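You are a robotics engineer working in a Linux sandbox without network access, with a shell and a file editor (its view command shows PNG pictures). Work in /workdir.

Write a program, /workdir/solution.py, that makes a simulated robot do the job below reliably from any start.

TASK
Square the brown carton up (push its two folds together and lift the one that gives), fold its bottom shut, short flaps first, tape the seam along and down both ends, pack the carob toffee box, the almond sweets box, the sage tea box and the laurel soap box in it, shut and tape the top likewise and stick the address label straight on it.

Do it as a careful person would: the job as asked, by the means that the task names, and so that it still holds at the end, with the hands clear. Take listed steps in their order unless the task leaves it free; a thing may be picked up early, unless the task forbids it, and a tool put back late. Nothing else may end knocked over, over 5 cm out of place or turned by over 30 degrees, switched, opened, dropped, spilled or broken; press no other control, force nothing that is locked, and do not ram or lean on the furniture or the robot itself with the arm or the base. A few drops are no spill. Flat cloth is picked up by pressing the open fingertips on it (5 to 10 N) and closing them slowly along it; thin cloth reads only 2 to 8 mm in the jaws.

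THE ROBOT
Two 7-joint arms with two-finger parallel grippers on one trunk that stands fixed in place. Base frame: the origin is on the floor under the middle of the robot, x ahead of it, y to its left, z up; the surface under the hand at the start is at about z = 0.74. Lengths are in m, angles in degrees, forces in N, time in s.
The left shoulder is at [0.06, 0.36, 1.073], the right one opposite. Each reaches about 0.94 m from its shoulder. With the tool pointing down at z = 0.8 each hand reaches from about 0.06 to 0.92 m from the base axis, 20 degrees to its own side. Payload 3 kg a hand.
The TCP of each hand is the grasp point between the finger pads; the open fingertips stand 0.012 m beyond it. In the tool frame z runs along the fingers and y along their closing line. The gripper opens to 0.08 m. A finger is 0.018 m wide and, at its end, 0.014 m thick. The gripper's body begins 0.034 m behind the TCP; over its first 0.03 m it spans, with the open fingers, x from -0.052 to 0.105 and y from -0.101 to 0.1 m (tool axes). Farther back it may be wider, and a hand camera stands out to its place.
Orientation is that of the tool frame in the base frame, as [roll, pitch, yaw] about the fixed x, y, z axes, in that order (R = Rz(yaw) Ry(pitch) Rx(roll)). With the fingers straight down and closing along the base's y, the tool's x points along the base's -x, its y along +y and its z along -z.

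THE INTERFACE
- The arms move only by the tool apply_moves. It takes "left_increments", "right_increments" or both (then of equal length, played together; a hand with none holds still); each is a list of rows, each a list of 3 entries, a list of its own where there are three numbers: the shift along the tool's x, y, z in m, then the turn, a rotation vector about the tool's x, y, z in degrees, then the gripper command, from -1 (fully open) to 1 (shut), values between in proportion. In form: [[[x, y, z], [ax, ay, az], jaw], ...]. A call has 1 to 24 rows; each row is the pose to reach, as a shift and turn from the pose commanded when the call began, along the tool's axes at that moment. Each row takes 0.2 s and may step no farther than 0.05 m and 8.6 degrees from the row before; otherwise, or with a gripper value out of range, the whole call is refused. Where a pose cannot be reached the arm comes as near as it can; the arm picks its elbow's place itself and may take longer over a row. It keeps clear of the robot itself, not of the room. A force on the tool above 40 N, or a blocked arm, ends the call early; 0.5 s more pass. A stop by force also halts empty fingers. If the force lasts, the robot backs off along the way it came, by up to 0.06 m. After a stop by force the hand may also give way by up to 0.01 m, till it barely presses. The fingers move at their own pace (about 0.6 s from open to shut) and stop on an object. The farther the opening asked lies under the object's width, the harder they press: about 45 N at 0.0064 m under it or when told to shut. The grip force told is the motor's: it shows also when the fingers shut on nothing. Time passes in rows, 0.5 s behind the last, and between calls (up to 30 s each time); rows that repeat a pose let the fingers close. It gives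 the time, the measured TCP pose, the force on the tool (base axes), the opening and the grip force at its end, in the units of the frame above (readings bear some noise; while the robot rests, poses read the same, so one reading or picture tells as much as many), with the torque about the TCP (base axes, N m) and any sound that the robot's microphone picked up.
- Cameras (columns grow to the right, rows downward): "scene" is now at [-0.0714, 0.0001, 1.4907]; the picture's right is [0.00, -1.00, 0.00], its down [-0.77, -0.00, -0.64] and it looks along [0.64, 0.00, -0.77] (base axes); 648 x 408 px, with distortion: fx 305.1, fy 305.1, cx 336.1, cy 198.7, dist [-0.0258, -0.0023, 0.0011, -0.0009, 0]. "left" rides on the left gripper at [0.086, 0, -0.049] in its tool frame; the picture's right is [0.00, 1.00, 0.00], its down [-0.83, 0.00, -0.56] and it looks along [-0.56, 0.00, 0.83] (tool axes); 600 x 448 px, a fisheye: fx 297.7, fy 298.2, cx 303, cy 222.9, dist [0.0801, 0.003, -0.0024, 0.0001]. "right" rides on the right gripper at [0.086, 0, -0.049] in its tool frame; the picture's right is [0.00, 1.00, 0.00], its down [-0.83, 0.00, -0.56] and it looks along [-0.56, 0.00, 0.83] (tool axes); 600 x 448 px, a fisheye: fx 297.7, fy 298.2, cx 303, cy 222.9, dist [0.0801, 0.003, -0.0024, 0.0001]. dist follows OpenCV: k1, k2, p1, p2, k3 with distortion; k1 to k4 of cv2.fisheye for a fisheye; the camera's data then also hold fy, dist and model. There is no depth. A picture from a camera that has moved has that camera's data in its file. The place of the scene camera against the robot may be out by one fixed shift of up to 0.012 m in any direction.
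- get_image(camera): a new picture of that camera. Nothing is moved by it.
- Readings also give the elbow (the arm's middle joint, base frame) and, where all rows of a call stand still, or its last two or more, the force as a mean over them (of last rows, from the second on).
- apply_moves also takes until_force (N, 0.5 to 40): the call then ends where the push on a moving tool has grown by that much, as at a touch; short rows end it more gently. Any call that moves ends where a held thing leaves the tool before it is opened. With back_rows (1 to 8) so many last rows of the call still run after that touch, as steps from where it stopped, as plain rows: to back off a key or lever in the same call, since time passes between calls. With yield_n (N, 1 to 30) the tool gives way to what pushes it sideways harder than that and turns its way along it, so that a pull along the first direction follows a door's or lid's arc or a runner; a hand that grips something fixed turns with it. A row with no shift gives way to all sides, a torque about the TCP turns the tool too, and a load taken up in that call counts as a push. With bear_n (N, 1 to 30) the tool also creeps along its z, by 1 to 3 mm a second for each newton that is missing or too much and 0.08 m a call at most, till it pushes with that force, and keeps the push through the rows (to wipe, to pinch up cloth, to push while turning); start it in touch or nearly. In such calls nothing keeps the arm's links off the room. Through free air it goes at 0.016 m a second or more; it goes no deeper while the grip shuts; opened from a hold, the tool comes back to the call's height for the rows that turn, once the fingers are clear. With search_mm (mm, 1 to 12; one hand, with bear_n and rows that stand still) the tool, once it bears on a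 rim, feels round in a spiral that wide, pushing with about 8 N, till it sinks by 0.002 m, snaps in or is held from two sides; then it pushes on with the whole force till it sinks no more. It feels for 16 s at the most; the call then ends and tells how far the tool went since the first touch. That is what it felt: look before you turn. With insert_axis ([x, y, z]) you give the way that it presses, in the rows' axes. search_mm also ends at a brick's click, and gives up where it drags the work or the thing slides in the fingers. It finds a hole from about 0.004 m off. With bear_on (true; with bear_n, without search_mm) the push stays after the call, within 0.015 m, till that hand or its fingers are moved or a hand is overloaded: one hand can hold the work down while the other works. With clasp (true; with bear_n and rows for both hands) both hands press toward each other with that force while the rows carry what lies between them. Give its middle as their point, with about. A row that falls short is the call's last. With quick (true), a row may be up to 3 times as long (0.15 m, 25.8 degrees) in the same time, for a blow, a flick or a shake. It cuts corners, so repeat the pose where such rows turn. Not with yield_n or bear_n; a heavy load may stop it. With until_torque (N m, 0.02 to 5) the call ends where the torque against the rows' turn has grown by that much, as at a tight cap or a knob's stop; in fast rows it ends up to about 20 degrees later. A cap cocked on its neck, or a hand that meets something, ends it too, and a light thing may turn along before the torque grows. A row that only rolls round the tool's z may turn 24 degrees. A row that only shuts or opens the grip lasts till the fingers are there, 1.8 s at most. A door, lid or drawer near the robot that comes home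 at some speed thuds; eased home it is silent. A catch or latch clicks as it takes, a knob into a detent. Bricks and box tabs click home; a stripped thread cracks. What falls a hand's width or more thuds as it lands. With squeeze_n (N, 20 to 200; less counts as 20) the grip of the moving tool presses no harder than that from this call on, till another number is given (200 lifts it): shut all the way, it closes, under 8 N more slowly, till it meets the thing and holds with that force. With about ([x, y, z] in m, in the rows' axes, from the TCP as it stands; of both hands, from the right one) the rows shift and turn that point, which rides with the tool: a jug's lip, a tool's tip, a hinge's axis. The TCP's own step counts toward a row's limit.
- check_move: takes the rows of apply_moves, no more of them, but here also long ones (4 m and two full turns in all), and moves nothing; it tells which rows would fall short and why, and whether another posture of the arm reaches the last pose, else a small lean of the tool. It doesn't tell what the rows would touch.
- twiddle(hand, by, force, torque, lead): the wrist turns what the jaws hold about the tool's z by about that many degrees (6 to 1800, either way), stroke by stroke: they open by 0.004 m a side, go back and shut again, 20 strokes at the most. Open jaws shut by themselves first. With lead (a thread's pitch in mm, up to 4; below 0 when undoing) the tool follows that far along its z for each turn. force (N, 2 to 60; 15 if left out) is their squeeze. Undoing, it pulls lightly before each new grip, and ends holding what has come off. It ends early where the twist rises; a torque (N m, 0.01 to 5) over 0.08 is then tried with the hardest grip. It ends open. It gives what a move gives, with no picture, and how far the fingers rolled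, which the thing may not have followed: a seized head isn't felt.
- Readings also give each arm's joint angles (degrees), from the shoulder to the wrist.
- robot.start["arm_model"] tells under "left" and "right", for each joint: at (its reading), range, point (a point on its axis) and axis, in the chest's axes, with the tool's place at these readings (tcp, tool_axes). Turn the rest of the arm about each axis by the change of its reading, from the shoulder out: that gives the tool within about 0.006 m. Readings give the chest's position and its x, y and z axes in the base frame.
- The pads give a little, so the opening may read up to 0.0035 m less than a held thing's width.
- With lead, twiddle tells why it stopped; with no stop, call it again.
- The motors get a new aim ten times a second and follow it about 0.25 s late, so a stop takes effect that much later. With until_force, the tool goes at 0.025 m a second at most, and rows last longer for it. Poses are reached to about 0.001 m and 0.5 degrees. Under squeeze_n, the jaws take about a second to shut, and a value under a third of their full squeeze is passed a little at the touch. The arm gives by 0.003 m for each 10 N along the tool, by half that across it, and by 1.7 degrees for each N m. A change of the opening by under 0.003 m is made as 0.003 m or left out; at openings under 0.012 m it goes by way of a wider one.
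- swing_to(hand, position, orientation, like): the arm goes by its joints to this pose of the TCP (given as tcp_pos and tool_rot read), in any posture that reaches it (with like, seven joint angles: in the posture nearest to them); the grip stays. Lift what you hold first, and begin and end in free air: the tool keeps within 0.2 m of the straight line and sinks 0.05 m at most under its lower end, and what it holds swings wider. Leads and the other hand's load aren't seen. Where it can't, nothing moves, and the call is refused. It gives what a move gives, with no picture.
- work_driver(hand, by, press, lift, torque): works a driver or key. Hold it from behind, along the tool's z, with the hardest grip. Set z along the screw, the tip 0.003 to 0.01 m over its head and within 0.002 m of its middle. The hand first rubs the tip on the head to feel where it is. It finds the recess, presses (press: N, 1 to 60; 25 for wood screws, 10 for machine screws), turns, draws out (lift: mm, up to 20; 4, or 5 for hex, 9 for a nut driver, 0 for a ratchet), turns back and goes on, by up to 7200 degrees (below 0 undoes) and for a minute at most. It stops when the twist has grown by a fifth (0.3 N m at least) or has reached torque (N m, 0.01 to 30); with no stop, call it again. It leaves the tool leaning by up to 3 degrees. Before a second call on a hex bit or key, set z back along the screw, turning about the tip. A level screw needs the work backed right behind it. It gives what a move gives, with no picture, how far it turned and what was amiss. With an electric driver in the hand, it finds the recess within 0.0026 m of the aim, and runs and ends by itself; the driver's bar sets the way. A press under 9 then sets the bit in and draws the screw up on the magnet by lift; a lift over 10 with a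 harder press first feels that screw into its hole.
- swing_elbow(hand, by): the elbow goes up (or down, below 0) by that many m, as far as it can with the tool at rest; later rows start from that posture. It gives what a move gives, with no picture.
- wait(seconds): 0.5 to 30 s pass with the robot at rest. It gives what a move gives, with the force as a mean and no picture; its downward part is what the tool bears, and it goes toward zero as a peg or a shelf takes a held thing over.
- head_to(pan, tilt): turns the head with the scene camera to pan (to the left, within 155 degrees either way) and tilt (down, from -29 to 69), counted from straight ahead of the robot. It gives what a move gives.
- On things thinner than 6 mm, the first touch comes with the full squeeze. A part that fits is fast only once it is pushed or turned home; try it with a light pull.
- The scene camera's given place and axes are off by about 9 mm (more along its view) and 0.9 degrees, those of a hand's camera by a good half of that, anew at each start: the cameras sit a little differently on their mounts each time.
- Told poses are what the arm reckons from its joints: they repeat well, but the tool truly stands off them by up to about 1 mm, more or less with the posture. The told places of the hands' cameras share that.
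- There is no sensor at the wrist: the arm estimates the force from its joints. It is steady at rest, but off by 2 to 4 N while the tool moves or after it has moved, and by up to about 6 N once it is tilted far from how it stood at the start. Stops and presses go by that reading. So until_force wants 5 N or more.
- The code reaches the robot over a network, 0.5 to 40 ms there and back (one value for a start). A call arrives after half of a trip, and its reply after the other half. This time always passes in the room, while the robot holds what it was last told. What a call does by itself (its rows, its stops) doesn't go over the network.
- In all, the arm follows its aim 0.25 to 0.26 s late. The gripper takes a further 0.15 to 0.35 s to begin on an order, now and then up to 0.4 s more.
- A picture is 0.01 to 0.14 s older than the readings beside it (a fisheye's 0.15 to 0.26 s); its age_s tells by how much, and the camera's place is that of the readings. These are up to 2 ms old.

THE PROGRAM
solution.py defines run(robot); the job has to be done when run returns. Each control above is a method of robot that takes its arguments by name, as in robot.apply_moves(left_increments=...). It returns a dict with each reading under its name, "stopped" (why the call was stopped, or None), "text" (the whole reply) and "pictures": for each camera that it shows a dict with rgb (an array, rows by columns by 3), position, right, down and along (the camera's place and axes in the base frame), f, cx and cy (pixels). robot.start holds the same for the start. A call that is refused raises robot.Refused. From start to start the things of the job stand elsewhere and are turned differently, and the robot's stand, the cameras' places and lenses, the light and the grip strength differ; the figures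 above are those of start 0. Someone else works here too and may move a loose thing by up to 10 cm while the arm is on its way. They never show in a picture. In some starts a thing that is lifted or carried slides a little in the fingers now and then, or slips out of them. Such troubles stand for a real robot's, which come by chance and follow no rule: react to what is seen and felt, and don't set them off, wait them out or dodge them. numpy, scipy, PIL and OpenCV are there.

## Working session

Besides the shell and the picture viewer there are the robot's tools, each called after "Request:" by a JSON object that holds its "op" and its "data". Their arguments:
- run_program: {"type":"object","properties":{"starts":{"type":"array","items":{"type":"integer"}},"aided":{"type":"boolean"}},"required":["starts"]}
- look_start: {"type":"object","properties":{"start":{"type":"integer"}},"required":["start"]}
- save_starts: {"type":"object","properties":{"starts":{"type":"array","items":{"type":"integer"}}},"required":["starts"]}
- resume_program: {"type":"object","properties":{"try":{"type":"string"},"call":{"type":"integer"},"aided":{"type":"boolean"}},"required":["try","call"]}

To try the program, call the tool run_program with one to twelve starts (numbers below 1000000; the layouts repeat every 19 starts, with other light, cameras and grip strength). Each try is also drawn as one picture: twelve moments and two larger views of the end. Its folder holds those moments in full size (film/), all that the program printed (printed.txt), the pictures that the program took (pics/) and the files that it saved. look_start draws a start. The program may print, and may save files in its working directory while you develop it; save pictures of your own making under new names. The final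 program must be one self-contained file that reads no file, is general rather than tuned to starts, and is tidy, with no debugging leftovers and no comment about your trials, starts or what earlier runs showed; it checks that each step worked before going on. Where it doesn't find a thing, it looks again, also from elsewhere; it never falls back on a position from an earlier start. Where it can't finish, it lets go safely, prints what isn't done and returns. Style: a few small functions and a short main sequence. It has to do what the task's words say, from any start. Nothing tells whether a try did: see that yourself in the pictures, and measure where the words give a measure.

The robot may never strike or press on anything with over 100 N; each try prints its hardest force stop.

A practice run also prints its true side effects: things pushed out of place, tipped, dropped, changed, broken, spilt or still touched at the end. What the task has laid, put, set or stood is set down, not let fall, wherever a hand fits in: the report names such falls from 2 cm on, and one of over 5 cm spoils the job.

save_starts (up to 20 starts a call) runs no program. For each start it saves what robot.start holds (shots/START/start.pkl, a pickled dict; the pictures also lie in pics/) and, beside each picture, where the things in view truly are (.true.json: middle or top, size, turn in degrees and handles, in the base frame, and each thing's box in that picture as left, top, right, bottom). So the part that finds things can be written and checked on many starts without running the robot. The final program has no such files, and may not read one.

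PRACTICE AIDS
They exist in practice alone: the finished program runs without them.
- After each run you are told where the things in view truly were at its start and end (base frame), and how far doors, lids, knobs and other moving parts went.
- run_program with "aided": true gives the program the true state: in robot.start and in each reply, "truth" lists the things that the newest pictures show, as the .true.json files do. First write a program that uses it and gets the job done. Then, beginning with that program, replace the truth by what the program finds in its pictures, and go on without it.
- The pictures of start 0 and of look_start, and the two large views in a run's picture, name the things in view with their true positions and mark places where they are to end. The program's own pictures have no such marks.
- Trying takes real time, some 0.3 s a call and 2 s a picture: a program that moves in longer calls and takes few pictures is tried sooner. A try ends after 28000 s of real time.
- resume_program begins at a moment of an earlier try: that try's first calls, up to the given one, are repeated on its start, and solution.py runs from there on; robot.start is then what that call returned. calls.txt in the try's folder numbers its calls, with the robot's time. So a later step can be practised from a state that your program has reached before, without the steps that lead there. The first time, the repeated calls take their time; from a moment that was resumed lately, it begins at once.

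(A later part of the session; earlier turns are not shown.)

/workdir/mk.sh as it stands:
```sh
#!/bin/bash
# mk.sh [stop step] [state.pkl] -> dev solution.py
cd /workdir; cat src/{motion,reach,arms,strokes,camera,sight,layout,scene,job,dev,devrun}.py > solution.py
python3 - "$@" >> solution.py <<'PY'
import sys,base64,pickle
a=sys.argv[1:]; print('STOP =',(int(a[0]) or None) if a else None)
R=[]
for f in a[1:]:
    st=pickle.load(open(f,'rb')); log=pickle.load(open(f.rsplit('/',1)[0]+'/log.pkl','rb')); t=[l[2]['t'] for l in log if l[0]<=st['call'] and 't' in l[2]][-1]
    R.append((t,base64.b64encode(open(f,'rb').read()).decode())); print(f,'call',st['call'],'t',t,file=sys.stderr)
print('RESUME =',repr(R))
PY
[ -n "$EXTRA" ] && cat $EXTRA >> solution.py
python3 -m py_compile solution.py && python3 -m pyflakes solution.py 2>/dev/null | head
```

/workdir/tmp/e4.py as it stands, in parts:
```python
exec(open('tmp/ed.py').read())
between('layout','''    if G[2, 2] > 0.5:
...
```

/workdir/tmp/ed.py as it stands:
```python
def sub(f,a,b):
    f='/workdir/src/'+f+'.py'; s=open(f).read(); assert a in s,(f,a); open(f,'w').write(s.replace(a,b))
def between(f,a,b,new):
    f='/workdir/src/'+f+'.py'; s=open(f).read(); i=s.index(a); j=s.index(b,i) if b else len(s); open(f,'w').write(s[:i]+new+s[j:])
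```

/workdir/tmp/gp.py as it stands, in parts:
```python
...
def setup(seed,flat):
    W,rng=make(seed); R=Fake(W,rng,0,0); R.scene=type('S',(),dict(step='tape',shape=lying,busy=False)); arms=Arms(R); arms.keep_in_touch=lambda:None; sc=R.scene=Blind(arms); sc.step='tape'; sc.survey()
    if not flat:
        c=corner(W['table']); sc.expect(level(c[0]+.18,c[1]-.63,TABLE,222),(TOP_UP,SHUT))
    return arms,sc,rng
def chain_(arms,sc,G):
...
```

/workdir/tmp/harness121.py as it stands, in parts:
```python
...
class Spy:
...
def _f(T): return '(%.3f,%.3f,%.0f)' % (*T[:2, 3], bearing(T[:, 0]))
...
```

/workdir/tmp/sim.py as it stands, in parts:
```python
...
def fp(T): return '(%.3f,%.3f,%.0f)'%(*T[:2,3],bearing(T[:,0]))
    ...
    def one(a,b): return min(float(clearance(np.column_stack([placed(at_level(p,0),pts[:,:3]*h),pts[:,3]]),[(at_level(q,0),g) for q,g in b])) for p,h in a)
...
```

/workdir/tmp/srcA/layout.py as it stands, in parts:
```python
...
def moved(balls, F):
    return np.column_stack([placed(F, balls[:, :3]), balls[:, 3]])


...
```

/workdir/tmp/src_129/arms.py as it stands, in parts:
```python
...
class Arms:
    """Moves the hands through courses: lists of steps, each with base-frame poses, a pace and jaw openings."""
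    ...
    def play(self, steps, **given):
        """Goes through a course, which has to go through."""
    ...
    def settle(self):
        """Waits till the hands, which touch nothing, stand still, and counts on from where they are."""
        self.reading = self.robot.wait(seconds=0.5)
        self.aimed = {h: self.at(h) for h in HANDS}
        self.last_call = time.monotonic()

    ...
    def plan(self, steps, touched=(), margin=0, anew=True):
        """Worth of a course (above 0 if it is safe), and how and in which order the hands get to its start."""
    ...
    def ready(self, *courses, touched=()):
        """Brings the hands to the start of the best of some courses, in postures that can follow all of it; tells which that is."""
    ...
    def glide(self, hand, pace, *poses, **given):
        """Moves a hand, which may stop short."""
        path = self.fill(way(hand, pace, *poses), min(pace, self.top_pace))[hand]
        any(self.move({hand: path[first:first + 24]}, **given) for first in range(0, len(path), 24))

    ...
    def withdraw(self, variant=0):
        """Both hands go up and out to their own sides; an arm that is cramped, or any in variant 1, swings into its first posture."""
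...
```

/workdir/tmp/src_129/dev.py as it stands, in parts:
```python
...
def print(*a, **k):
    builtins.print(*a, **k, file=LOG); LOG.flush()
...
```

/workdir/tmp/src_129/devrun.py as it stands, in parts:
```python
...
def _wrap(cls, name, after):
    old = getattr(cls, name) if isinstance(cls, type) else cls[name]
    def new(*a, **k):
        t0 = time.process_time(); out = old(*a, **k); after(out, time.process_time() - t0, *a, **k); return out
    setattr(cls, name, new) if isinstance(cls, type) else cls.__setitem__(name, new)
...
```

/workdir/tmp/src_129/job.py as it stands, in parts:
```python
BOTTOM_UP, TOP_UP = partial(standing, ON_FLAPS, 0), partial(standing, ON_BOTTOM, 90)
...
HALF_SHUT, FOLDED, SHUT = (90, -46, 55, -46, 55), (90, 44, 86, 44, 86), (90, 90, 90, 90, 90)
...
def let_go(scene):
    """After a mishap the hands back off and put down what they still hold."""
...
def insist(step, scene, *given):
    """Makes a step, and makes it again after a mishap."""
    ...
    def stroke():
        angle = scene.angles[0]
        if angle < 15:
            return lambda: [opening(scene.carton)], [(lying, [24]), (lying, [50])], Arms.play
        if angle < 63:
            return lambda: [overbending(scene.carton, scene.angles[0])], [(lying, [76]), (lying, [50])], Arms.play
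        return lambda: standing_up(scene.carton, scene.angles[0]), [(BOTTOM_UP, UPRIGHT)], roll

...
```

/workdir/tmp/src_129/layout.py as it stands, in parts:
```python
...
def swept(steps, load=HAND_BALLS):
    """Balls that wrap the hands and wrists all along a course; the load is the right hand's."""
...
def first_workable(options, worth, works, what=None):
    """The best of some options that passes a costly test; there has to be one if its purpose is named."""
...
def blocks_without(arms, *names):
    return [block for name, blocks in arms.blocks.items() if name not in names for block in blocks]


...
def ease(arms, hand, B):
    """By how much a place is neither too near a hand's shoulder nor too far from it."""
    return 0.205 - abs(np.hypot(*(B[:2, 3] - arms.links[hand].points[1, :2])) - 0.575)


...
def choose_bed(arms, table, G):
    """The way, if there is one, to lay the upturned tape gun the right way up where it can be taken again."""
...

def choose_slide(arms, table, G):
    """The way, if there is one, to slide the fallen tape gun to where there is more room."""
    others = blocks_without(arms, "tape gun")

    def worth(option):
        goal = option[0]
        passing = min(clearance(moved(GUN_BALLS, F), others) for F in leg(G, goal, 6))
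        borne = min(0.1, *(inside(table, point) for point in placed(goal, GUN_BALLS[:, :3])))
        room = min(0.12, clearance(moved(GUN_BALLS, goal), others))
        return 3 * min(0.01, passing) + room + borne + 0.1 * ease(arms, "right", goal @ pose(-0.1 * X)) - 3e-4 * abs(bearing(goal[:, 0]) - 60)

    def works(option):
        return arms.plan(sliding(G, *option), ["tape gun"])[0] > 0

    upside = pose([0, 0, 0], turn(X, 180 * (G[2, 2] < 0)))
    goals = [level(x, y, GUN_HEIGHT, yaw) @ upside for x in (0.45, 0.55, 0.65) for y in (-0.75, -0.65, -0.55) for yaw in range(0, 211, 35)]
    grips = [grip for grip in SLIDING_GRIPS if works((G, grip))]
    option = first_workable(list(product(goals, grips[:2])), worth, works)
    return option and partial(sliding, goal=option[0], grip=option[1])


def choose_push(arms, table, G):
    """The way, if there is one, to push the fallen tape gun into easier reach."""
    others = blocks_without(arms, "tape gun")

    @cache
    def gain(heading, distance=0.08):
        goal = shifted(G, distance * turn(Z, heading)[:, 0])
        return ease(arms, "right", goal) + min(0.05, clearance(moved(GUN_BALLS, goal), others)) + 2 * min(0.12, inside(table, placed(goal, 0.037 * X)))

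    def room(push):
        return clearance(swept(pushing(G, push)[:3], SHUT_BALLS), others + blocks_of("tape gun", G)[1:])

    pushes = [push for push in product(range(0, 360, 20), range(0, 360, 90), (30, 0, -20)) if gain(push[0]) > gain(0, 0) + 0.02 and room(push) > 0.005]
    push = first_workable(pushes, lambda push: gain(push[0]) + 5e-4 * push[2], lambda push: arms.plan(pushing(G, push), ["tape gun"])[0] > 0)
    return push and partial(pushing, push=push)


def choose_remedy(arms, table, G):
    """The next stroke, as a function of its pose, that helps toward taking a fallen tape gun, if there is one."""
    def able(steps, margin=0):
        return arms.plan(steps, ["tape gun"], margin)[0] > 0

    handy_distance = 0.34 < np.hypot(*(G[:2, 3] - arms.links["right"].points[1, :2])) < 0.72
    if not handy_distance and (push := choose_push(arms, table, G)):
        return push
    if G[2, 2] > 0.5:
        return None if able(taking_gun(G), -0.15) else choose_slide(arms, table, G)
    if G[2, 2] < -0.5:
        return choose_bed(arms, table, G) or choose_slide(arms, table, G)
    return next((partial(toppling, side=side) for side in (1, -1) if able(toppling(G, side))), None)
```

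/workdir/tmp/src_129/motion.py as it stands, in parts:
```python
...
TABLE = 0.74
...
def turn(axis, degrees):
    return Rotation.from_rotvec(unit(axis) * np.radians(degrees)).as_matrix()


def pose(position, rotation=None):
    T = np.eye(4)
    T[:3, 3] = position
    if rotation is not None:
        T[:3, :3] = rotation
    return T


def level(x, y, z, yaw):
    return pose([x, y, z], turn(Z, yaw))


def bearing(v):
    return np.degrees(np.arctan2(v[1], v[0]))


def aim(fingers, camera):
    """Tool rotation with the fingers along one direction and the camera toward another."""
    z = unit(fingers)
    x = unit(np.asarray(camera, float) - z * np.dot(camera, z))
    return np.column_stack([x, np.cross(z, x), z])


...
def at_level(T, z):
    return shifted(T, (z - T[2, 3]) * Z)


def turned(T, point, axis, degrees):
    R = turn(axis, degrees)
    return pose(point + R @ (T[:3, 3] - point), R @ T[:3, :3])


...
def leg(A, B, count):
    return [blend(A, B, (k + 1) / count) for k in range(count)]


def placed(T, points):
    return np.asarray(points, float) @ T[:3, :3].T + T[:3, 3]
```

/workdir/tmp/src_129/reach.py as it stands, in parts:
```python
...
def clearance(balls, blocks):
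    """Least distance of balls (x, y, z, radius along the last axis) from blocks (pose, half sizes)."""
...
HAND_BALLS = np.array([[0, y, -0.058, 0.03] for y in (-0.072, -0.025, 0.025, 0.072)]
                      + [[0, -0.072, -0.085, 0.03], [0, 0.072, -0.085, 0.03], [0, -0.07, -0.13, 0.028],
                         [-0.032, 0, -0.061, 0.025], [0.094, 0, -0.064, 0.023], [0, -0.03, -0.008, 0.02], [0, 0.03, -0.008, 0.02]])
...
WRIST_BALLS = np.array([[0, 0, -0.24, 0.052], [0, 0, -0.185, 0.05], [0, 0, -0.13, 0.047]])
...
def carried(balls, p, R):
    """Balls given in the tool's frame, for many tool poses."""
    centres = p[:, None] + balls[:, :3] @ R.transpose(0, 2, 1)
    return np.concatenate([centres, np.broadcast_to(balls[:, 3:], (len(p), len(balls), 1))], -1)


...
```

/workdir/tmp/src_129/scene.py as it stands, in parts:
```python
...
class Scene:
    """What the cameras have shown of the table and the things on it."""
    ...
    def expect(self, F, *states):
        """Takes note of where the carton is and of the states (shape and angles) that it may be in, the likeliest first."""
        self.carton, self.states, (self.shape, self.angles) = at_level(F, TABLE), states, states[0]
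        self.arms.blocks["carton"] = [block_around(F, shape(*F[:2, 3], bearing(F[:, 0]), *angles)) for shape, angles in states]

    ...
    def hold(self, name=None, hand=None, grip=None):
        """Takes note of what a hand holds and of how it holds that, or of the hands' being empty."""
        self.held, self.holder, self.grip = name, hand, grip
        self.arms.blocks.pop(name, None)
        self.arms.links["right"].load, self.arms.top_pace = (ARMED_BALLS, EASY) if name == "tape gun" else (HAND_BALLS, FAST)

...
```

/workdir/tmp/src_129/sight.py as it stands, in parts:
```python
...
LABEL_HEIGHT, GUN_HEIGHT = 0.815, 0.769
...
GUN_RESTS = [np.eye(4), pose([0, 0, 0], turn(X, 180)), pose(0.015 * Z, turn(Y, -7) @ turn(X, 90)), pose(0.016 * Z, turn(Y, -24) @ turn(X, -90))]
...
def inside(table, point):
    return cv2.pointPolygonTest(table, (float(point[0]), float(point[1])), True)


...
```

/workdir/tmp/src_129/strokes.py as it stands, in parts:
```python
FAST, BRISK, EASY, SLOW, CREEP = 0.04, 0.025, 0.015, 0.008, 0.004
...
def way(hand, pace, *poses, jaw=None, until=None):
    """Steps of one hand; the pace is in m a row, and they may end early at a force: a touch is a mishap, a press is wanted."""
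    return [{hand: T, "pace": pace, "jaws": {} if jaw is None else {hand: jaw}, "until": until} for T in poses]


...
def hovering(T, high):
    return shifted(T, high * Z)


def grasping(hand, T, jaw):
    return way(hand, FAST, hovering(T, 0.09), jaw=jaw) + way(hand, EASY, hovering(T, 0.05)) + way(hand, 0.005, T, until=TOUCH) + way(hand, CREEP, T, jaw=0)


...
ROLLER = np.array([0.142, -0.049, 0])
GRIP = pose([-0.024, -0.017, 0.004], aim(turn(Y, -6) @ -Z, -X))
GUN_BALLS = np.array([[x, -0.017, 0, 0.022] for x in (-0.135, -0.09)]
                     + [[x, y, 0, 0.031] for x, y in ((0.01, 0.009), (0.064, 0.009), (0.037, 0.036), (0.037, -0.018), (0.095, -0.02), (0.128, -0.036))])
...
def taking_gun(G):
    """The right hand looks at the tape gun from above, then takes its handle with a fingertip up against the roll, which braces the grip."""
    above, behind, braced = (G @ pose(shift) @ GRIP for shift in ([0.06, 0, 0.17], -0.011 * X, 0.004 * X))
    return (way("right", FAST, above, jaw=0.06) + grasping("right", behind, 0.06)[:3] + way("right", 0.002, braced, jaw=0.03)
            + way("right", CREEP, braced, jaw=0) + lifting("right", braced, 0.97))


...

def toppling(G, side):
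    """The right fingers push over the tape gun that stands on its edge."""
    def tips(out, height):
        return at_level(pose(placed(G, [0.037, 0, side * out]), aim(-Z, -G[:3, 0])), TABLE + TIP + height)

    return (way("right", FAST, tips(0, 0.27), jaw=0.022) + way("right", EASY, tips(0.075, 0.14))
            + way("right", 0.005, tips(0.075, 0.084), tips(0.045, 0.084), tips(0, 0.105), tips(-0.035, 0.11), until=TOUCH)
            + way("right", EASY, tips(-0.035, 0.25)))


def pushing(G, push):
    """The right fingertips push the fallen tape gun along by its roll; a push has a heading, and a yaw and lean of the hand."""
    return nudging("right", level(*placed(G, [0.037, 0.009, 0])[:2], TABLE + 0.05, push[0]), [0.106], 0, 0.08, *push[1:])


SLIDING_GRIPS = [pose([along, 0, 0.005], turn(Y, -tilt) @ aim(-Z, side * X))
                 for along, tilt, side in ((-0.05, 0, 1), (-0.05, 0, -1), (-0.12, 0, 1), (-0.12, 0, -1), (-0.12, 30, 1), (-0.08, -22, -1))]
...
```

```bash
cd /workdir && export OMP_NUM_THREADS=1 && python3 - <<'E'
exec(open('tmp/ed.py').read())
between('strokes','def toppling(G, side):','def pushing(G, push):','''def laying_down(G, goal):
    """The right hand takes the tape gun that stands on its edge by the roll, slides it along and leans it over till it lies down."""
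    up, F = np.sign(G[2, 1]), level(*G[:2, 3], TABLE, bearing(G[:, 0]))
    grip = np.linalg.inv(F) @ G @ pose([0.037, 0.009 + up * 0.034, 0], aim(-up * Y, -X))
    beside = at_level(goal, TABLE) @ pose(-up * 0.075 * Y)
    leaned = [beside @ turned(grip, up * 0.029 * Y, X, -up * angle) for angle in (15, 30, 45)]
    away = leaned[-1] @ pose(-0.06 * Z)
    return (way("right", FAST, hovering(F @ grip, 0.2), jaw=0.08) + grasping("right", F @ grip, 0.08)
            + way("right", SLOW, *(hovering(T @ grip, 0.002) for T in [F, *leg(F, beside, 4)]), *leaned) + way("right", SLOW, leaned[-1], jaw=0.08)
            + way("right", SLOW, away) + way("right", EASY, hovering(away, 0.06), hovering(goal @ grip, 0.17)))


''')
between('layout','def choose_slide(arms, table, G):','def choose_push(arms, table, G):','''def choose_slide(arms, table, G):
    """The way, if there is one, to slide the fallen tape gun to where there is more room; one on its edge is laid down there."""
    others = blocks_without(arms, "tape gun")

    def worth(option):
        goal = option[0]
        passing = min(clearance(moved(GUN_BALLS, F), others) for F in leg(G, goal, 6))
        borne = min(0.1, *(inside(table, point) for point in placed(goal, GUN_BALLS[:, :3])))
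        room = min(0.12, clearance(moved(GUN_BALLS, goal), others))
        return 3 * min(0.01, passing) + room + borne + 0.1 * ease(arms, "right", goal @ pose(-0.1 * X)) - 3e-4 * abs(bearing(goal[:, 0]) - 60)

    def works(option):
        return arms.plan(option[1](G, option[0]), ["tape gun"])[0] > 0

    upside = pose([0, 0, 0], turn(X, 180 * (G[2, 2] < -0.5)))
    goals = [level(x, y, GUN_HEIGHT, yaw) @ upside for x in (0.45, 0.55, 0.65) for y in (-0.75, -0.65, -0.55) for yaw in range(0, 211, 35)]
    strokes = [partial(sliding, grip=grip) for grip in SLIDING_GRIPS] if abs(G[2, 2]) > 0.5 else [laying_down]
    strokes = [stroke for stroke in strokes if arms.plan(stroke(G, goals[0])[:5], ["tape gun"])[0] > 0]
    option = first_workable(list(product(goals, strokes[:2])), worth, works)
    return option and partial(option[1], goal=option[0])


''')
between('layout','def choose_remedy(arms, table, G):',None,'''def choose_remedy(arms, table, G):
    """The next stroke, as a function of its pose, that helps toward taking a fallen tape gun, if there is one."""
    handy_distance = 0.34 < np.hypot(*(G[:2, 3] - arms.links["right"].points[1, :2])) < 0.72
    if not handy_distance and (push := choose_push(arms, table, G)):
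        return push
    if G[2, 2] > 0.5 and arms.plan(taking_gun(G), ["tape gun"], -0.15)[0] > 0:
        return None
    return (G[2, 2] < -0.5 and choose_bed(arms, table, G)) or choose_slide(arms, table, G) or choose_push(arms, table, G)
''')
sub('layout','to push the fallen tape gun into easier reach.','to push the fallen tape gun into easier reach or clear of other things.')
sub('layout','ease(arms, "right", goal) + min(0.05, clearance(','ease(arms, "right", goal) + min(0.1, clearance(')
E
cat tmp/ed.py; diff -r src tmp/src_129 | head -20; sed -n 213,221p src/layout.py; grep -n "GUN_BALLS =" -A3 src/strokes.py; grep -n "^GRIP\|ROLLER =" src/*.py; sed -n 85,99p src/motion.py
cat > tmp/gp3.py <<'E'
exec(open('/workdir/tmp/gp.py').read().split("if A[0]=='0':\n    for seed,G")[0])
if A[0]=='0':
  for k in (2,3):
    G=level(.5,-.5,GUN_HEIGHT,10)@GUN_RESTS[k]; st=laying_down(G,level(.5,-.6,GUN_HEIGHT,60)); b=swept(st); P(k,'low',(b[:,2]-b[:,3]).min()-TABLE,[round(s['right'][2,3]-TABLE,3) for s in st])
  arms,sc,_=setup(151%19,False); sc.expect(level(.465,-.143,TABLE,218),(BOTTOM_UP,FOLDED))
  for G in (level(.53,-.44,GUN_HEIGHT,6),level(.525,-.385,GUN_HEIGHT,28),level(.515,-.329,GUN_HEIGHT,50)):
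    for k in (2,3):
        r=choose_remedy(arms,sc.table,G@GUN_RESTS[k]); P(fp(G),k,chain_(arms,sc,G@GUN_RESTS[k]),r and 'goal' in r.keywords and fp(r.keywords['goal']))
else:
  t0=time.time(); res=[]
  for seed in range(19):
    arms,sc,rng=setup(seed,False); H=sc.places['tape gun']; n=0
    while n<4 and time.time()-t0<70:
        G=level(*(H[:2,3]+[-.03,.03]+rng.normal(0,.1,2)),GUN_HEIGHT,rng.normal(30,80))@GUN_RESTS[rng.choice([2,3])]
        if inside(sc.table,placed(G,.02*X))<.04 or clearance(moved(GUN_BALLS,G),blocks_without(arms,'tape gun'))<0: continue
        n+=1; o=chain_(arms,sc,G); res.append(o[-1]=='STUCK'); P(seed,fp(G),'up%.0f'%G[2,1],o)
  P(len(res),sum(res))
E
(python3 tmp/gp3.py 1 > tmp/o1.txt 2>&1 &); python3 tmp/gp3.py 0; sleep 45; cat tmp/o1.txt
```

```text
def sub(f,a,b):
    f='/workdir/src/'+f+'.py'; s=open(f).read(); assert a in s,(f,a); open(f,'w').write(s.replace(a,b))
def between(f,a,b,new):
    f='/workdir/src/'+f+'.py'; s=open(f).read(); i=s.index(a); j=s.index(b,i) if b else len(s); open(f,'w').write(s[:i]+new+s[j:])
diff -r src/layout.py tmp/src_129/layout.py
309c309
<     """The way, if there is one, to slide the fallen tape gun to where there is more room; one on its edge is laid down there."""
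---
>     """The way, if there is one, to slide the fallen tape gun to where there is more room."""
320c320
<         return arms.plan(option[1](G, option[0]), ["tape gun"])[0] > 0
---
>         return arms.plan(sliding(G, *option), ["tape gun"])[0] > 0
322c322
<     upside = pose([0, 0, 0], turn(X, 180 * (G[2, 2] < -0.5)))
---
>     upside = pose([0, 0, 0], turn(X, 180 * (G[2, 2] < 0)))
324,327c324,326
<     strokes = [partial(sliding, grip=grip) for grip in SLIDING_GRIPS] if abs(G[2, 2]) > 0.5 else [laying_down]
<     strokes = [stroke for stroke in strokes if arms.plan(stroke(G, goals[0])[:5], ["tape gun"])[0] > 0]
<     option = first_workable(list(product(goals, strokes[:2])), worth, works)
<     return option and partial(option[1], goal=option[0])
---
>     grips = [grip for grip in SLIDING_GRIPS if works((G, grip))]
def ease(arms, hand, B):
    """By how much a place is neither too near a hand's shoulder nor too far from it."""
    return 0.205 - abs(np.hypot(*(B[:2, 3] - arms.links[hand].points[1, :2])) - 0.575)


def handy(arms, B):
    return [hand for hand in HANDS if ease(arms, hand, B) > 0]


203:GUN_BALLS = np.array([[x, -0.017, 0, 0.022] for x in (-0.135, -0.09)]
204-                     + [[x, y, 0, 0.031] for x, y in ((0.01, 0.009), (0.064, 0.009), (0.037, 0.036), (0.037, -0.018), (0.095, -0.02), (0.128, -0.036))])
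205-ARMED_BALLS = np.vstack([HAND_BALLS, moved(GUN_BALLS, np.linalg.inv(GRIP))])
206-
src/strokes.py:201:ROLLER = np.array([0.142, -0.049, 0])
src/strokes.py:202:GRIP = pose([-0.024, -0.017, 0.004], aim(turn(Y, -6) @ -Z, -X))
    """Distance in m and angle in degrees between two poses."""
    angle = Rotation.from_matrix(A[:3, :3].T @ B[:3, :3]).magnitude()
    return np.linalg.norm(A[:3, 3] - B[:3, 3]), np.degrees(angle)


def close(A, B, distance, angle):
    return all(np.less(gap(A, B), (distance, angle)))


def blend(A, B, share):
    spin = Rotation.from_matrix(A[:3, :3].T @ B[:3, :3]).as_rotvec()
    return pose(A[:3, 3] + share * (B[:3, 3] - A[:3, 3]),
                A[:3, :3] @ Rotation.from_rotvec(spin * share).as_matrix())


2 low 0.04478101599047146 [np.float64(0.291), np.float64(0.181), np.float64(0.141), np.float64(0.091), np.float64(0.091), np.float64(0.093), np.float64(0.093), np.float64(0.093), np.float64(0.093), np.float64(0.093), np.float64(0.096), np.float64(0.093), np.float64(0.085), np.float64(0.085), np.float64(0.127), np.float64(0.187), np.float64(0.29)]
3 low 0.03567150199174707 [np.float64(0.283), np.float64(0.173), np.float64(0.133), np.float64(0.083), np.float64(0.083), np.float64(0.085), np.float64(0.085), np.float64(0.085), np.float64(0.085), np.float64(0.085), np.float64(0.088), np.float64(0.086), np.float64(0.079), np.float64(0.079), np.float64(0.118), np.float64(0.178), np.float64(0.282)]
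(0.530,-0.440,6) 2 ['laying_down0s'] (0.550,-0.650,70)
(0.530,-0.440,6) 3 ['laying_down0s'] (0.550,-0.650,70)
(0.525,-0.385,28) 2 ['laying_down1s'] (0.550,-0.750,35)
(0.525,-0.385,28) 3 ['laying_down0s'] (0.550,-0.650,70)
(0.515,-0.329,50) 2 ['pushing(0, 270, -20)0s', 'laying_down0s'] False
(0.515,-0.329,50) 3 ['pushing(0, 270, -20)0s', 'laying_down0s'] False
```

```bash
cd /workdir && export OMP_NUM_THREADS=1 && sleep 20; cat tmp/o1.txt | awk '{printf "%s; ", $0}' | sed 's/laying_down/L/g; s/pushing/P/g' | cut -c1-4000; python3 - <<'E'
exec(open('tmp/ed.py').read())
between('layout','    strokes = [partial(sliding','    return option and partial(option[1]','''    slides = [partial(sliding, grip=grip) for grip in SLIDING_GRIPS]
    strokes = [slide for slide in slides if works((G, slide))][:2] if abs(G[2, 2]) > 0.5 else [laying_down]
    option = first_workable(list(product(goals, strokes)), worth, works)
''')
E
cat > tmp/x14.py <<'E'

def run(robot):
    global SPY, ARMS
    SPY = spy = Spy(robot); spy.start = spy.first; ARMS = arms = Arms(spy); scene = Scene(arms); out = []
    old = Scene.note
    def note(s, name, T):
        old(s, name, T); t = spy.fresh.get("red tape gun")
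        if name == "tape gun": print("   GUN", _f(T), "up%.1f y%.1f" % (T[2, 2], T[2, 1]), "true", t and (t["centre"], t["yaw"], t["tilt"])); out.append("UED"[1 - int(round(T[2, 2]))] + ("" if abs(T[2, 2]) > .5 else "+-"[int(T[2, 1] < 0)]))
    Scene.note = note
    _wrap(globals(), 'choose_remedy', lambda r, *a: r and (out.append(r.func.__name__), print('REMEDY', r.func.__name__, r.keywords.get('push') or _f(r.keywords['goal']))))
    try:
        insist(look_around, scene)
        for roll_ in (90, -90)[::1 if int(spy.first["right_tcp_pos"][0] * 1e4) % 3 else -1]:
            insist(take_gun, scene); H = scene.homes["tape gun"]
            def course(x, y, yaw, pitch):
                S = level(x, y, 0, yaw) @ pose([0, 0, 0], turn(Y, pitch) @ turn(X, roll_))
                S = hovering(S, TABLE + .002 - min(placed(S, ROLLER)[2] - .013, placed(S, [.037, .009, 0])[2] - .051))
                return way("right", FAST, at_level(S @ GRIP, 1.05), S @ GRIP)
            courses = [course(H[0, 3] + dx, H[1, 3] + dy, -np.sign(roll_) * 90 + a, pitch) for pitch in (28, 32, 36, 42) for dx, dy in ((.06, -.06), (.1, -.1), (.1, 0)) for a in (-25, -60, 10, -90, 40)]
            def low(c):
                T = c[-1]["right"]; b = carried(np.vstack([WRIST_BALLS, HAND_BALLS]), T[None, :3, 3], T[None, :3, :3]).reshape(-1, 4); return (b[:, 2] - b[:, 3]).min() - TABLE
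            c = next((c for c in courses if low(c) > .012 and arms.plan(c)[0] > 0), None)
            out.append("| %d:" % roll_); print("STAGE", roll_, c and c[-1]["right"][:3, 3])
            if c:
                try:
                    arms.ready(c); arms.glide("right", SLOW, hovering(c[-1]["right"], .03)); arms.glide("right", CREEP, c[-1]["right"], until_force=10); T = arms.aimed["right"]
                    arms.play(way("right", SLOW, T, jaw=0.08)); arms.settle(); scene.hold()
                    arms.glide("right", SLOW, T @ pose(-.07 * Z)); arms.glide("right", EASY, hovering(T @ pose(-.07 * Z), .2)); arms.withdraw()
                except Failed: let_go(scene)
            insist(return_gun, scene); out.append("home")
    except Exception: print(traceback.format_exc()); out.append("GAVE UP")
    builtins.print(*out, [t[:30] for t in TROUBLES])
E
cat > tmp/gp4.py <<'E'
exec(open('/workdir/tmp/gp.py').read().split("if A[0]=='0':\n    for seed,G")[0])
for seed in (18,2,4,7,9,5):
  arms,sc,_=setup(seed,True); H=sc.places['tape gun']; sc.hold('tape gun','right',None)
  for roll_ in (90,-90):
    def course(x, y, yaw, pitch):
        S = level(x, y, 0, yaw) @ pose([0, 0, 0], turn(Y, pitch) @ turn(X, roll_))
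        S = hovering(S, TABLE + .002 - min(placed(S, ROLLER)[2] - .013, placed(S, [.037, .009, 0])[2] - .051))
        return way("right", FAST, at_level(S @ GRIP, 1.05), S @ GRIP)
    ps = [(H[0, 3] + dx, H[1, 3] + dy, -np.sign(roll_) * 90 + a, pitch) for pitch in (28, 32, 36, 42) for dx, dy in ((.06, -.06), (.1, -.1), (.1, 0)) for a in (-25, -60, 10, -90, 40)]
    def low(c):
        T = c[-1]["right"]; b = carried(np.vstack([WRIST_BALLS, HAND_BALLS]), T[None, :3, 3], T[None, :3, :3]).reshape(-1, 4); return (b[:, 2] - b[:, 3]).min() - TABLE
    p = next((p for p in ps if low(course(*p)) > .012 and arms.plan(course(*p))[0] > 0), None); P(seed,roll_,p and (np.round(p,2),course(*p)[-1]['right'][2,3]-TABLE))
E
echo; python3 tmp/gp4.py 0; EXTRA=tmp/x14.py ./mk.sh 0
```

```text
0 (0.594,-0.517,36) up1 ['L0s']; 0 (0.502,-0.679,-84) up1 ['L0s']; 0 (0.541,-0.659,-52) up1 ['L0s']; 0 (0.542,-0.566,136) up-1 ['L0s']; 1 (0.690,-0.720,-167) up1 ['P(160, 180, 30)0s', 'L0s']; 1 (0.793,-0.667,-70) up1 ['P(260, 90, 30)5s', 'P(220, 90, 30)5s', 'P(200, 90, 30)3s', 'P(160, 180, 30)0s']; 1 (0.597,-0.651,-10) up-1 ['L0s']; 1 (0.591,-0.608,52) up-1 ['L0s']; 2 (0.576,-0.444,34) up-1 ['L0s']; 2 (0.334,-0.524,17) up-1 ['P(320, 180, 0)1s', 'L0s']; 2 (0.488,-0.587,-14) up-1 ['L0s']; 2 (0.355,-0.655,-17) up1 ['L0s']; 3 (0.316,-0.601,33) up-1 ['L0s']; 3 (0.619,-0.541,91) up1 ['L0s']; 3 (0.306,-0.540,-35) up1 ['P(0, 180, 30)0s', 'L0s']; 3 (0.565,-0.455,6) up-1 ['L0s']; 4 (0.522,-0.311,20) up-1 ['L0s']; 4 (0.535,-0.452,90) up-1 ['L0s']; 4 (0.474,-0.592,-39) up-1 ['L0s']; 4 (0.536,-0.379,26) up1 ['L0s']; 5 (0.614,-0.613,51) up-1 ['L0s']; 5 (0.320,-0.595,29) up1 ['L0s']; 5 (0.470,-0.545,34) up-1 ['L0s']; 5 (0.456,-0.405,67) up1 ['L0s']; 6 (0.620,-0.644,113) up-1 ['L0s']; 6 (0.703,-0.770,-116) up-1 ['P(180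, 90, 30)0s', 'L1s']; 6 (0.620,-0.668,62) up-1 ['L0s']; 6 (0.597,-0.518,75) up-1 ['L0s']; 7 (0.515,-0.526,-54) up-1 ['L0s']; 7 (0.437,-0.432,45) up1 ['L0s']; 7 (0.532,-0.588,21) up1 ['L0s']; 7 (0.410,-0.493,-140) up-1 ['L0s']; 8 (0.489,-0.443,-60) up-1 ['L0s']; 8 (0.448,-0.595,1) up-1 ['L0s']; 8 (0.520,-0.433,13) up-1 ['L0s']; 8 (0.613,-0.515,-49) up1 ['L0s']; 9 (0.567,-0.440,177) up1 ['L0s']; 9 (0.525,-0.371,-16) up-1 ['L0s']; 9 (0.471,-0.499,129) up1 ['L0s']; 9 (0.326,-0.251,-39) up-1 ['STUCK']; 10 (0.357,-0.600,-63) up1 ['L0s']; 10 (0.399,-0.592,18) up-1 ['L0s']; 10 (0.420,-0.433,-47) up1 ['L0s']; 10 (0.469,-0.431,-27) up1 ['L0s']; 11 (0.500,-0.527,56) up-1 ['L0s']; 11 (0.263,-0.406,-17) up1 ['P(320, 270, 30)0s', 'P(320, 270, 30)0s', 'L0s']; 11 (0.466,-0.431,136) up-1 ['L0s']; 11 (0.510,-0.497,-26) up-1 ['L0s']; 12 (0.664,-0.712,138) up1 ['L0s']; 12 (0.746,-0.560,-53) up-1 ['L0s']; 12 (0.701,-0.479,-39) up-1 ['L0s']; 12 (0.658,-0.571,-121) up1 ['L1s']; 13 (0.506,-0.397,-45) up-1 ['L0s']; 13 (0.402,-0.377,7) up1 ['L0s']; 13 (0.410,-0.552,-130) up-1 ['L0s']; 13 (0.598,-0.464,29) up1 ['L0s']; 14 (0.499,-0.584,92) up-1 ['L0s']; 14 (0.502,-0.780,-18) up1 ['L0s']; 14 (0.547,-0.530,-118) up-1 ['P(300, 0, 30)1s', 'L1s']; 14 (0.393,-0.693,46) up1 ['L0s']; 15 (0.543,-0.588,8) up-1 ['L0s']; 15 (0.563,-0.753,7) up-1 ['L0s']; 15 (0.500,-0.512,89) up1 ['L0s']; 15 (0.434,-0.699,126) up1 ['L0s']; 16 (0.489,-0.479,164) up-1 ['L0s']; 16 (0.570,-0.490,72) up-1 ['L0s']; 16 (0.660,-0.351,64) up-1 ['L0s']; 16 (0.550,-0.369,-49) up1 ['L0s']; 17 (0.583,-0.672,157) up1 ['L0s']; 17 (0.481,-0.603,42) up-1 ['L0s']; 17 (0.742,-0.649,-164) up-1 ['P(160, 180, 0)0s', 'L0s']; 17 (0.573,-0.732,70) up-1 ['L0s']; 18 (0.406,-0.595,147) up-1 ['L0s']; 18 (0.627,-0.509,-90) up-1 ['L0s']; 18 (0.508,-0.587,-69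) up-1 ['L0s']; 18 (0.640,-0.420,-4) up1 ['L0s']; 76 1; 

18 90 (array([   0.61,   -0.63, -150.  ,   28.  ]), np.float64(0.12118660239394352))
18 -90 (array([ 0.61, -0.63, 30.  , 28.  ]), np.float64(0.10459440274427145))
2 90 (array([   0.5 ,   -0.61, -150.  ,   28.  ]), np.float64(0.12118660239394352))
2 -90 (array([ 0.5 , -0.61, 65.  , 28.  ]), np.float64(0.10459440274427145))
4 90 (array([   0.5 ,   -0.57, -150.  ,   28.  ]), np.float64(0.12118660239394352))
4 -90 (array([ 0.5 , -0.57, 30.  , 28.  ]), np.float64(0.10459440274427145))
7 90 (array([   0.61,   -0.62, -150.  ,   28.  ]), np.float64(0.12118660239394352))
7 -90 (array([ 0.61, -0.62, 30.  , 28.  ]), np.float64(0.10459440274427145))
9 90 (array([   0.56,   -0.48, -115.  ,   28.  ]), np.float64(0.12118660239394352))
9 -90 (array([ 0.56, -0.48, 30.  , 28.  ]), np.float64(0.10459440274427145))
5 90 (array([   0.52,   -0.58, -150.  ,   28.  ]), np.float64(0.12118660239394352))
5 -90 (array([ 0.52, -0.58, 30.  , 28.  ]), np.float64(0.10459440274427145))
```

Request:
{"op": "run_program", "data": {"starts": [18,2,9,7], "aided": true}}

```text
start 18: the program ran to its end; ended at 355 s after 303 calls; force stops 0; side effects: pp gun on the floor; picture: runs/130_start18/film.png
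truly, at the start (base frame, m): brown carton middle [0.532, -0.261, 0.742], turned -42.0 degrees; carob toffee box middle [0.454, -0.063, 0.756], turned -156.0 degrees; brown carton inside top [0.506, -0.29, 0.818], turned -42.0 degrees; almond sweets box middle [0.413, 0.045, 0.758], turned 173.0 degrees; sage tea box middle [0.566, -0.042, 0.76], turned -150.0 degrees; laurel soap box middle [0.522, 0.07, 0.755], turned -30.0 degrees; address label middle [0.695, 0.067, 0.815], turned -116.0 degrees; label feeder middle [0.718, 0.055, 0.777], turned -116.0 degrees; brown carton left bottom flap middle [0.46, -0.303, 0.748], turned to 0.0 degrees (shut 90.0, open 0.0); brown carton front bottom flap middle [0.476, -0.323, 0.742], turned to 0.0 degrees (shut 90.0, open 0.0); brown carton left wall middle [0.514, -0.244, 0.748], turned to 2.0 degrees (shut 90.0, open 0.0); brown carton back bottom flap middle [0.587, -0.424, 0.751], turned to 0.0 degrees (shut 90.0, open 0.0); brown carton left top flap middle [0.568, -0.185, 0.748], turned to 0.0 degrees (shut 90.0, open 0.0); brown carton back wall middle [0.643, -0.362, 0.751], turned to 178.0 degrees (shut 90.0, open 0.0); brown carton front top flap middle [0.589, -0.199, 0.742], turned to 0.0 degrees (shut 90.0, open 0.0); brown carton back top flap middle [0.7, -0.3, 0.751], turned to 0.0 degrees (shut 90.0, open 0.0)
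truly, at the end (base frame, m): brown carton middle [0.556, -0.15, 0.742], turned -54.0 degrees; carob toffee box middle [0.453, -0.062, 0.756], turned -155.0 degrees; brown carton inside top [0.524, -0.174, 0.819], turned -54.0 degrees; almond sweets box middle [0.413, 0.045, 0.758], turned 173.0 degrees; sage tea box middle [0.544, 0.002, 0.76], turned -136.0 degrees; laurel soap box middle [0.521, 0.073, 0.755], turned -30.0 degrees; address label middle [0.695, 0.067, 0.815], turned -116.0 degrees; label feeder middle [0.718, 0.055, 0.777], turned -116.0 degrees
truly, parts that move: brown carton left bottom flap turns from 90 (shut) to 0 (open) degrees: 0 at the start, -0.4 to 0 on the way, -0.4 at the end; brown carton front bottom flap turns from 90 (shut) to 0 (open) degrees: 0 at the start, 0 to 0.6 on the way, 0.6 at the end; brown carton left wall turns from 90 (shut) to 0 (open) degrees: 2 at the start, 2 to 2 on the way, 2 at the end; brown carton back bottom flap turns from 90 (shut) to 0 (open) degrees: 0 at the start, 0 to 0.6 on the way, 0.6 at the end; brown carton left top flap turns from 90 (shut) to 0 (open) degrees: 0 at the start, 0 to 0.2 on the way, 0.2 at the end; brown carton back wall turns from 90 (shut) to 0 (open) degrees: 178 at the start, 178 to 178 on the way, 178 at the end; brown carton front top flap turns from 90 (shut) to 0 (open) degrees: 0 at the start, 0 to 0.2 on the way, 0.2 at the end; brown carton back top flap turns from 90 (shut) to 0 (open) degrees: 0 at the start, -0.1 to 0 on the way, -0.1 at the end
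U U U | 90: E+ E+ GAVE UP ['the arms find no way to their ', 'the tape gun is nowhere to be ', 'the tape gun is nowhere to be ', 'the tape gun is nowhere to be ', 'the tape gun is nowhere to be ', 'the tape gun is nowhere to be ', 'the tape gun is nowhere to be ']

start 2: the program ran to its end; ended at 405 s after 260 calls; force stops 0; side effects: none; picture: runs/130_start2/film.png
truly, at the start (base frame, m): brown carton middle [0.405, -0.175, 0.742], turned -90.0 degrees; carob toffee box middle [0.333, -0.025, 0.756], turned -179.0 degrees; brown carton inside top [0.365, -0.175, 0.818], turned -90.0 degrees; almond sweets box middle [0.368, 0.108, 0.758], turned 166.0 degrees; sage tea box middle [0.503, -0.034, 0.76], turned -175.0 degrees; laurel soap box middle [0.39, 0.211, 0.755], turned 57.0 degrees; address label middle [0.535, 0.08, 0.815], turned -90.0 degrees; brown carton back top flap middle [0.489, -0.325, 0.751], turned to 0.0 degrees (shut 90.0, open 0.0); brown carton back wall middle [0.405, -0.325, 0.751], turned to 178.0 degrees (shut 90.0, open 0.0); red tape gun middle [0.444, -0.556, 0.769], turned 10.0 degrees; label feeder middle [0.561, 0.08, 0.777], turned -90.0 degrees; brown carton back bottom flap middle [0.321, -0.325, 0.751], turned to 0.0 degrees (shut 90.0, open 0.0); brown carton front top flap middle [0.489, -0.175, 0.742], turned to 0.0 degrees (shut 90.0, open 0.0); brown carton left top flap middle [0.485, -0.15, 0.748], turned to 0.0 degrees (shut 90.0, open 0.0); brown carton left wall middle [0.405, -0.15, 0.748], turned to 2.0 degrees (shut 90.0, open 0.0); leaflet middle [0.809, -0.25, 0.873], turned -90.0 degrees
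truly, at the end (base frame, m): brown carton middle [0.404, -0.175, 0.742], turned -90.0 degrees; carob toffee box middle [0.333, -0.025, 0.756], turned -179.0 degrees; brown carton inside top [0.365, -0.175, 0.818], turned -90.0 degrees; almond sweets box middle [0.368, 0.108, 0.758], turned 166.0 degrees; sage tea box middle [0.503, -0.034, 0.76], turned -175.0 degrees; laurel soap box middle [0.39, 0.211, 0.755], turned 57.0 degrees; address label middle [0.535, 0.08, 0.815], turned -90.0 degrees; red tape gun middle [0.448, -0.555, 0.769], turned 10.0 degrees; brown carton right wall middle [0.405, -0.35, 0.744], turned to 2.0 degrees (shut 90.0, open 0.0); brown carton right top flap middle [0.485, -0.349, 0.744], turned to 0.0 degrees (shut 90.0, open 0.0); brown carton right bottom flap middle [0.325, -0.35, 0.745], turned to 0.4 degrees (shut 90.0, open 0.0); brown carton back wall middle [0.405, -0.325, 0.751], turned to 178.0 degrees (shut 90.0, open 0.0); brown carton back top flap middle [0.489, -0.324, 0.751], turned to 0.4 degrees (shut 90.0, open 0.0); brown carton back bottom flap middle [0.321, -0.325, 0.751], turned to -0.2 degrees (shut 90.0, open 0.0); brown carton front top flap middle [0.488, -0.174, 0.742], turned to 0.2 degrees (shut 90.0, open 0.0); brown carton front bottom flap middle [0.321, -0.175, 0.742], turned to 0.3 degrees (shut 90.0, open 0.0)
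truly, parts that move: brown carton back top flap turns from 90 (shut) to 0 (open) degrees: 0 at the start, 0 to 0.9 on the way, 0.4 at the end; brown carton back wall turns from 90 (shut) to 0 (open) degrees: 178 at the start, 178 to 178 on the way, 178 at the end; brown carton back bottom flap turns from 90 (shut) to 0 (open) degrees: 0 at the start, -0.2 to 0 on the way, -0.2 at the end; brown carton front top flap turns from 90 (shut) to 0 (open) degrees: 0 at the start, 0 to 0.2 on the way, 0.2 at the end; brown carton left top flap turns from 90 (shut) to 0 (open) degrees: 0 at the start, 0 to 0.2 on the way, 0.2 at the end; brown carton left wall turns from 90 (shut) to 0 (open) degrees: 2 at the start, 2 to 2 on the way, 2 at the end; brown carton front bottom flap turns from 90 (shut) to 0 (open) degrees: 0 at the start, 0 to 0.3 on the way, 0.3 at the end; brown carton left bottom flap turns from 90 (shut) to 0 (open) degrees: 0 at the start, 0 to 0 on the way, 0 at the end
U U U | 90: U U U U U U U home U | -90: U E- E- E- laying_down E- E- E- laying_down U U U U U U U home ['a move was stopped (stopped in', 'the arms find no way to their ', 'a move was stopped (stopped in', 'a move was stopped (stopped in']

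start 9: the program ran to its end; ended at 403 s after 324 calls; force stops 0; side effects: none; picture: runs/130_start9/film.png
truly, at the start (base frame, m): brown carton middle [0.385, -0.112, 0.742], turned -72.0 degrees; carob toffee box middle [0.375, 0.104, 0.756], turned 130.0 degrees; brown carton inside top [0.348, -0.124, 0.818], turned -72.0 degrees; almond sweets box middle [0.346, 0.261, 0.758], turned -72.0 degrees; sage tea box middle [0.552, 0.095, 0.76], turned 80.0 degrees; laurel soap box middle [0.452, 0.247, 0.755], turned 108.0 degrees; address label middle [0.586, 0.231, 0.815], turned -101.0 degrees; leaflet middle [0.817, -0.207, 0.873], turned -88.0 degrees; label feeder middle [0.612, 0.226, 0.777], turned -101.0 degrees; brown carton back top flap middle [0.512, -0.227, 0.751], turned to 0.0 degrees (shut 90.0, open 0.0); red tape gun middle [0.498, -0.414, 0.769], turned 27.0 degrees; brown carton back wall middle [0.433, -0.254, 0.751], turned to 178.0 degrees (shut 90.0, open 0.0); brown carton front top flap middle [0.465, -0.085, 0.742], turned to 0.0 degrees (shut 90.0, open 0.0); brown carton left top flap middle [0.453, -0.063, 0.748], turned to 0.0 degrees (shut 90.0, open 0.0); brown carton left wall middle [0.377, -0.088, 0.748], turned to 2.0 degrees (shut 90.0, open 0.0); brown carton back bottom flap middle [0.353, -0.28, 0.751], turned to 0.0 degrees (shut 90.0, open 0.0)
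truly, at the end (base frame, m): brown carton middle [0.385, -0.112, 0.742], turned -72.0 degrees; carob toffee box middle [0.375, 0.104, 0.756], turned 130.0 degrees; brown carton inside top [0.348, -0.124, 0.818], turned -72.0 degrees; almond sweets box middle [0.346, 0.261, 0.758], turned -72.0 degrees; sage tea box middle [0.552, 0.095, 0.76], turned 80.0 degrees; laurel soap box middle [0.452, 0.247, 0.755], turned 108.0 degrees; address label middle [0.586, 0.231, 0.815], turned -101.0 degrees; label feeder middle [0.612, 0.226, 0.777], turned -101.0 degrees; red tape gun middle [0.314, -0.617, 0.767], turned 73.0 degrees
truly, parts that move: brown carton back top flap turns from 90 (shut) to 0 (open) degrees: 0 at the start, 0 to 0 on the way, 0 at the end; brown carton back wall turns from 90 (shut) to 0 (open) degrees: 178 at the start, 178 to 178 on the way, 178 at the end; brown carton front top flap turns from 90 (shut) to 0 (open) degrees: 0 at the start, 0 to 0 on the way, 0 at the end; brown carton left top flap turns from 90 (shut) to 0 (open) degrees: 0 at the start, 0 to 0 on the way, 0 at the end; brown carton left wall turns from 90 (shut) to 0 (open) degrees: 2 at the start, 2 to 2 on the way, 2 at the end; brown carton back bottom flap turns from 90 (shut) to 0 (open) degrees: 0 at the start, 0 to 0 on the way, 0 at the end; brown carton left bottom flap turns from 90 (shut) to 0 (open) degrees: 0 at the start, 0 to 0 on the way, 0 at the end; brown carton front bottom flap turns from 90 (shut) to 0 (open) degrees: 0 at the start, 0 to 0 on the way, 0 at the end
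U U U | 90: GAVE UP ['the tape gun is nowhere to be ', 'the tape gun is nowhere to be ', 'the tape gun is nowhere to be ', 'the tape gun is nowhere to be ', 'the tape gun is nowhere to be ', 'the tape gun is nowhere to be ', 'the tape gun is nowhere to be ']

start 7: the program ran to its end; ended at 250 s after 168 calls; force stops 0; side effects: none; picture: runs/130_start7/film.png
truly, at the start (base frame, m): brown carton middle [0.586, -0.197, 0.742], turned 177.0 degrees; carob toffee box middle [0.38, 0.117, 0.756], turned -91.0 degrees; brown carton inside top [0.588, -0.158, 0.818], turned 177.0 degrees; almond sweets box middle [0.371, 0.218, 0.758], turned -93.0 degrees; sage tea box middle [0.556, 0.21, 0.76], turned 173.0 degrees; laurel soap box middle [0.469, 0.004, 0.755], turned -49.0 degrees; address label middle [0.635, 0.08, 0.815], turned -90.0 degrees; brown carton front top flap middle [0.582, -0.281, 0.742], turned to 0.0 degrees (shut 90.0, open 0.0); brown carton back top flap middle [0.432, -0.273, 0.751], turned to 0.0 degrees (shut 90.0, open 0.0); brown carton left top flap middle [0.607, -0.278, 0.748], turned to 0.0 degrees (shut 90.0, open 0.0); brown carton left wall middle [0.611, -0.199, 0.748], turned to 2.0 degrees (shut 90.0, open 0.0); brown carton back wall middle [0.436, -0.189, 0.751], turned to 178.0 degrees (shut 90.0, open 0.0); brown carton right wall middle [0.411, -0.188, 0.744], turned to 2.0 degrees (shut 90.0, open 0.0); label feeder middle [0.661, 0.08, 0.777], turned -90.0 degrees; brown carton left bottom flap middle [0.615, -0.119, 0.748], turned to 0.0 degrees (shut 90.0, open 0.0); brown carton front bottom flap middle [0.591, -0.114, 0.742], turned to 0.0 degrees (shut 90.0, open 0.0)
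truly, at the end (base frame, m): brown carton middle [0.587, -0.198, 0.742], turned 177.0 degrees; carob toffee box middle [0.38, 0.117, 0.756], turned -91.0 degrees; brown carton inside top [0.589, -0.158, 0.818], turned 177.0 degrees; almond sweets box middle [0.371, 0.218, 0.758], turned -93.0 degrees; sage tea box middle [0.556, 0.21, 0.76], turned 173.0 degrees; laurel soap box middle [0.469, 0.004, 0.755], turned -49.0 degrees; address label middle [0.635, 0.08, 0.815], turned -90.0 degrees; red tape gun middle [0.547, -0.553, 0.769], turned 12.0 degrees; brown carton front top flap middle [0.582, -0.281, 0.742], turned to 0.0 degrees (shut 90.0, open 0.0); brown carton left top flap middle [0.607, -0.279, 0.748], turned to 0.1 degrees (shut 90.0, open 0.0); brown carton back top flap middle [0.432, -0.273, 0.751], turned to 0.5 degrees (shut 90.0, open 0.0); brown carton right top flap middle [0.407, -0.267, 0.744], turned to -0.1 degrees (shut 90.0, open 0.0); brown carton left wall middle [0.612, -0.199, 0.748], turned to 2.0 degrees (shut 90.0, open 0.0); brown carton back wall middle [0.437, -0.189, 0.751], turned to 178.0 degrees (shut 90.0, open 0.0)
truly, parts that move: brown carton front top flap turns from 90 (shut) to 0 (open) degrees: 0 at the start, 0 to 0 on the way, 0 at the end; brown carton back top flap turns from 90 (shut) to 0 (open) degrees: 0 at the start, 0 to 0.5 on the way, 0.5 at the end; brown carton left top flap turns from 90 (shut) to 0 (open) degrees: 0 at the start, 0 to 0.1 on the way, 0.1 at the end; brown carton left wall turns from 90 (shut) to 0 (open) degrees: 2 at the start, 2 to 2 on the way, 2 at the end; brown carton back wall turns from 90 (shut) to 0 (open) degrees: 178 at the start, 178 to 178 on the way, 178 at the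 end; brown carton right wall turns from 90 (shut) to 0 (open) degrees: 2 at the start, 2 to 2 on the way, 2 at the end; brown carton left bottom flap turns from 90 (shut) to 0 (open) degrees: 0 at the start, 0 to 0.1 on the way, 0.1 at the end; brown carton front bottom flap turns from 90 (shut) to 0 (open) degrees: 0 at the start, 0 to 0 on the way, 0 at the end
U U U | -90: U U pushing U U U U U home U | 90: U U U U home []
```

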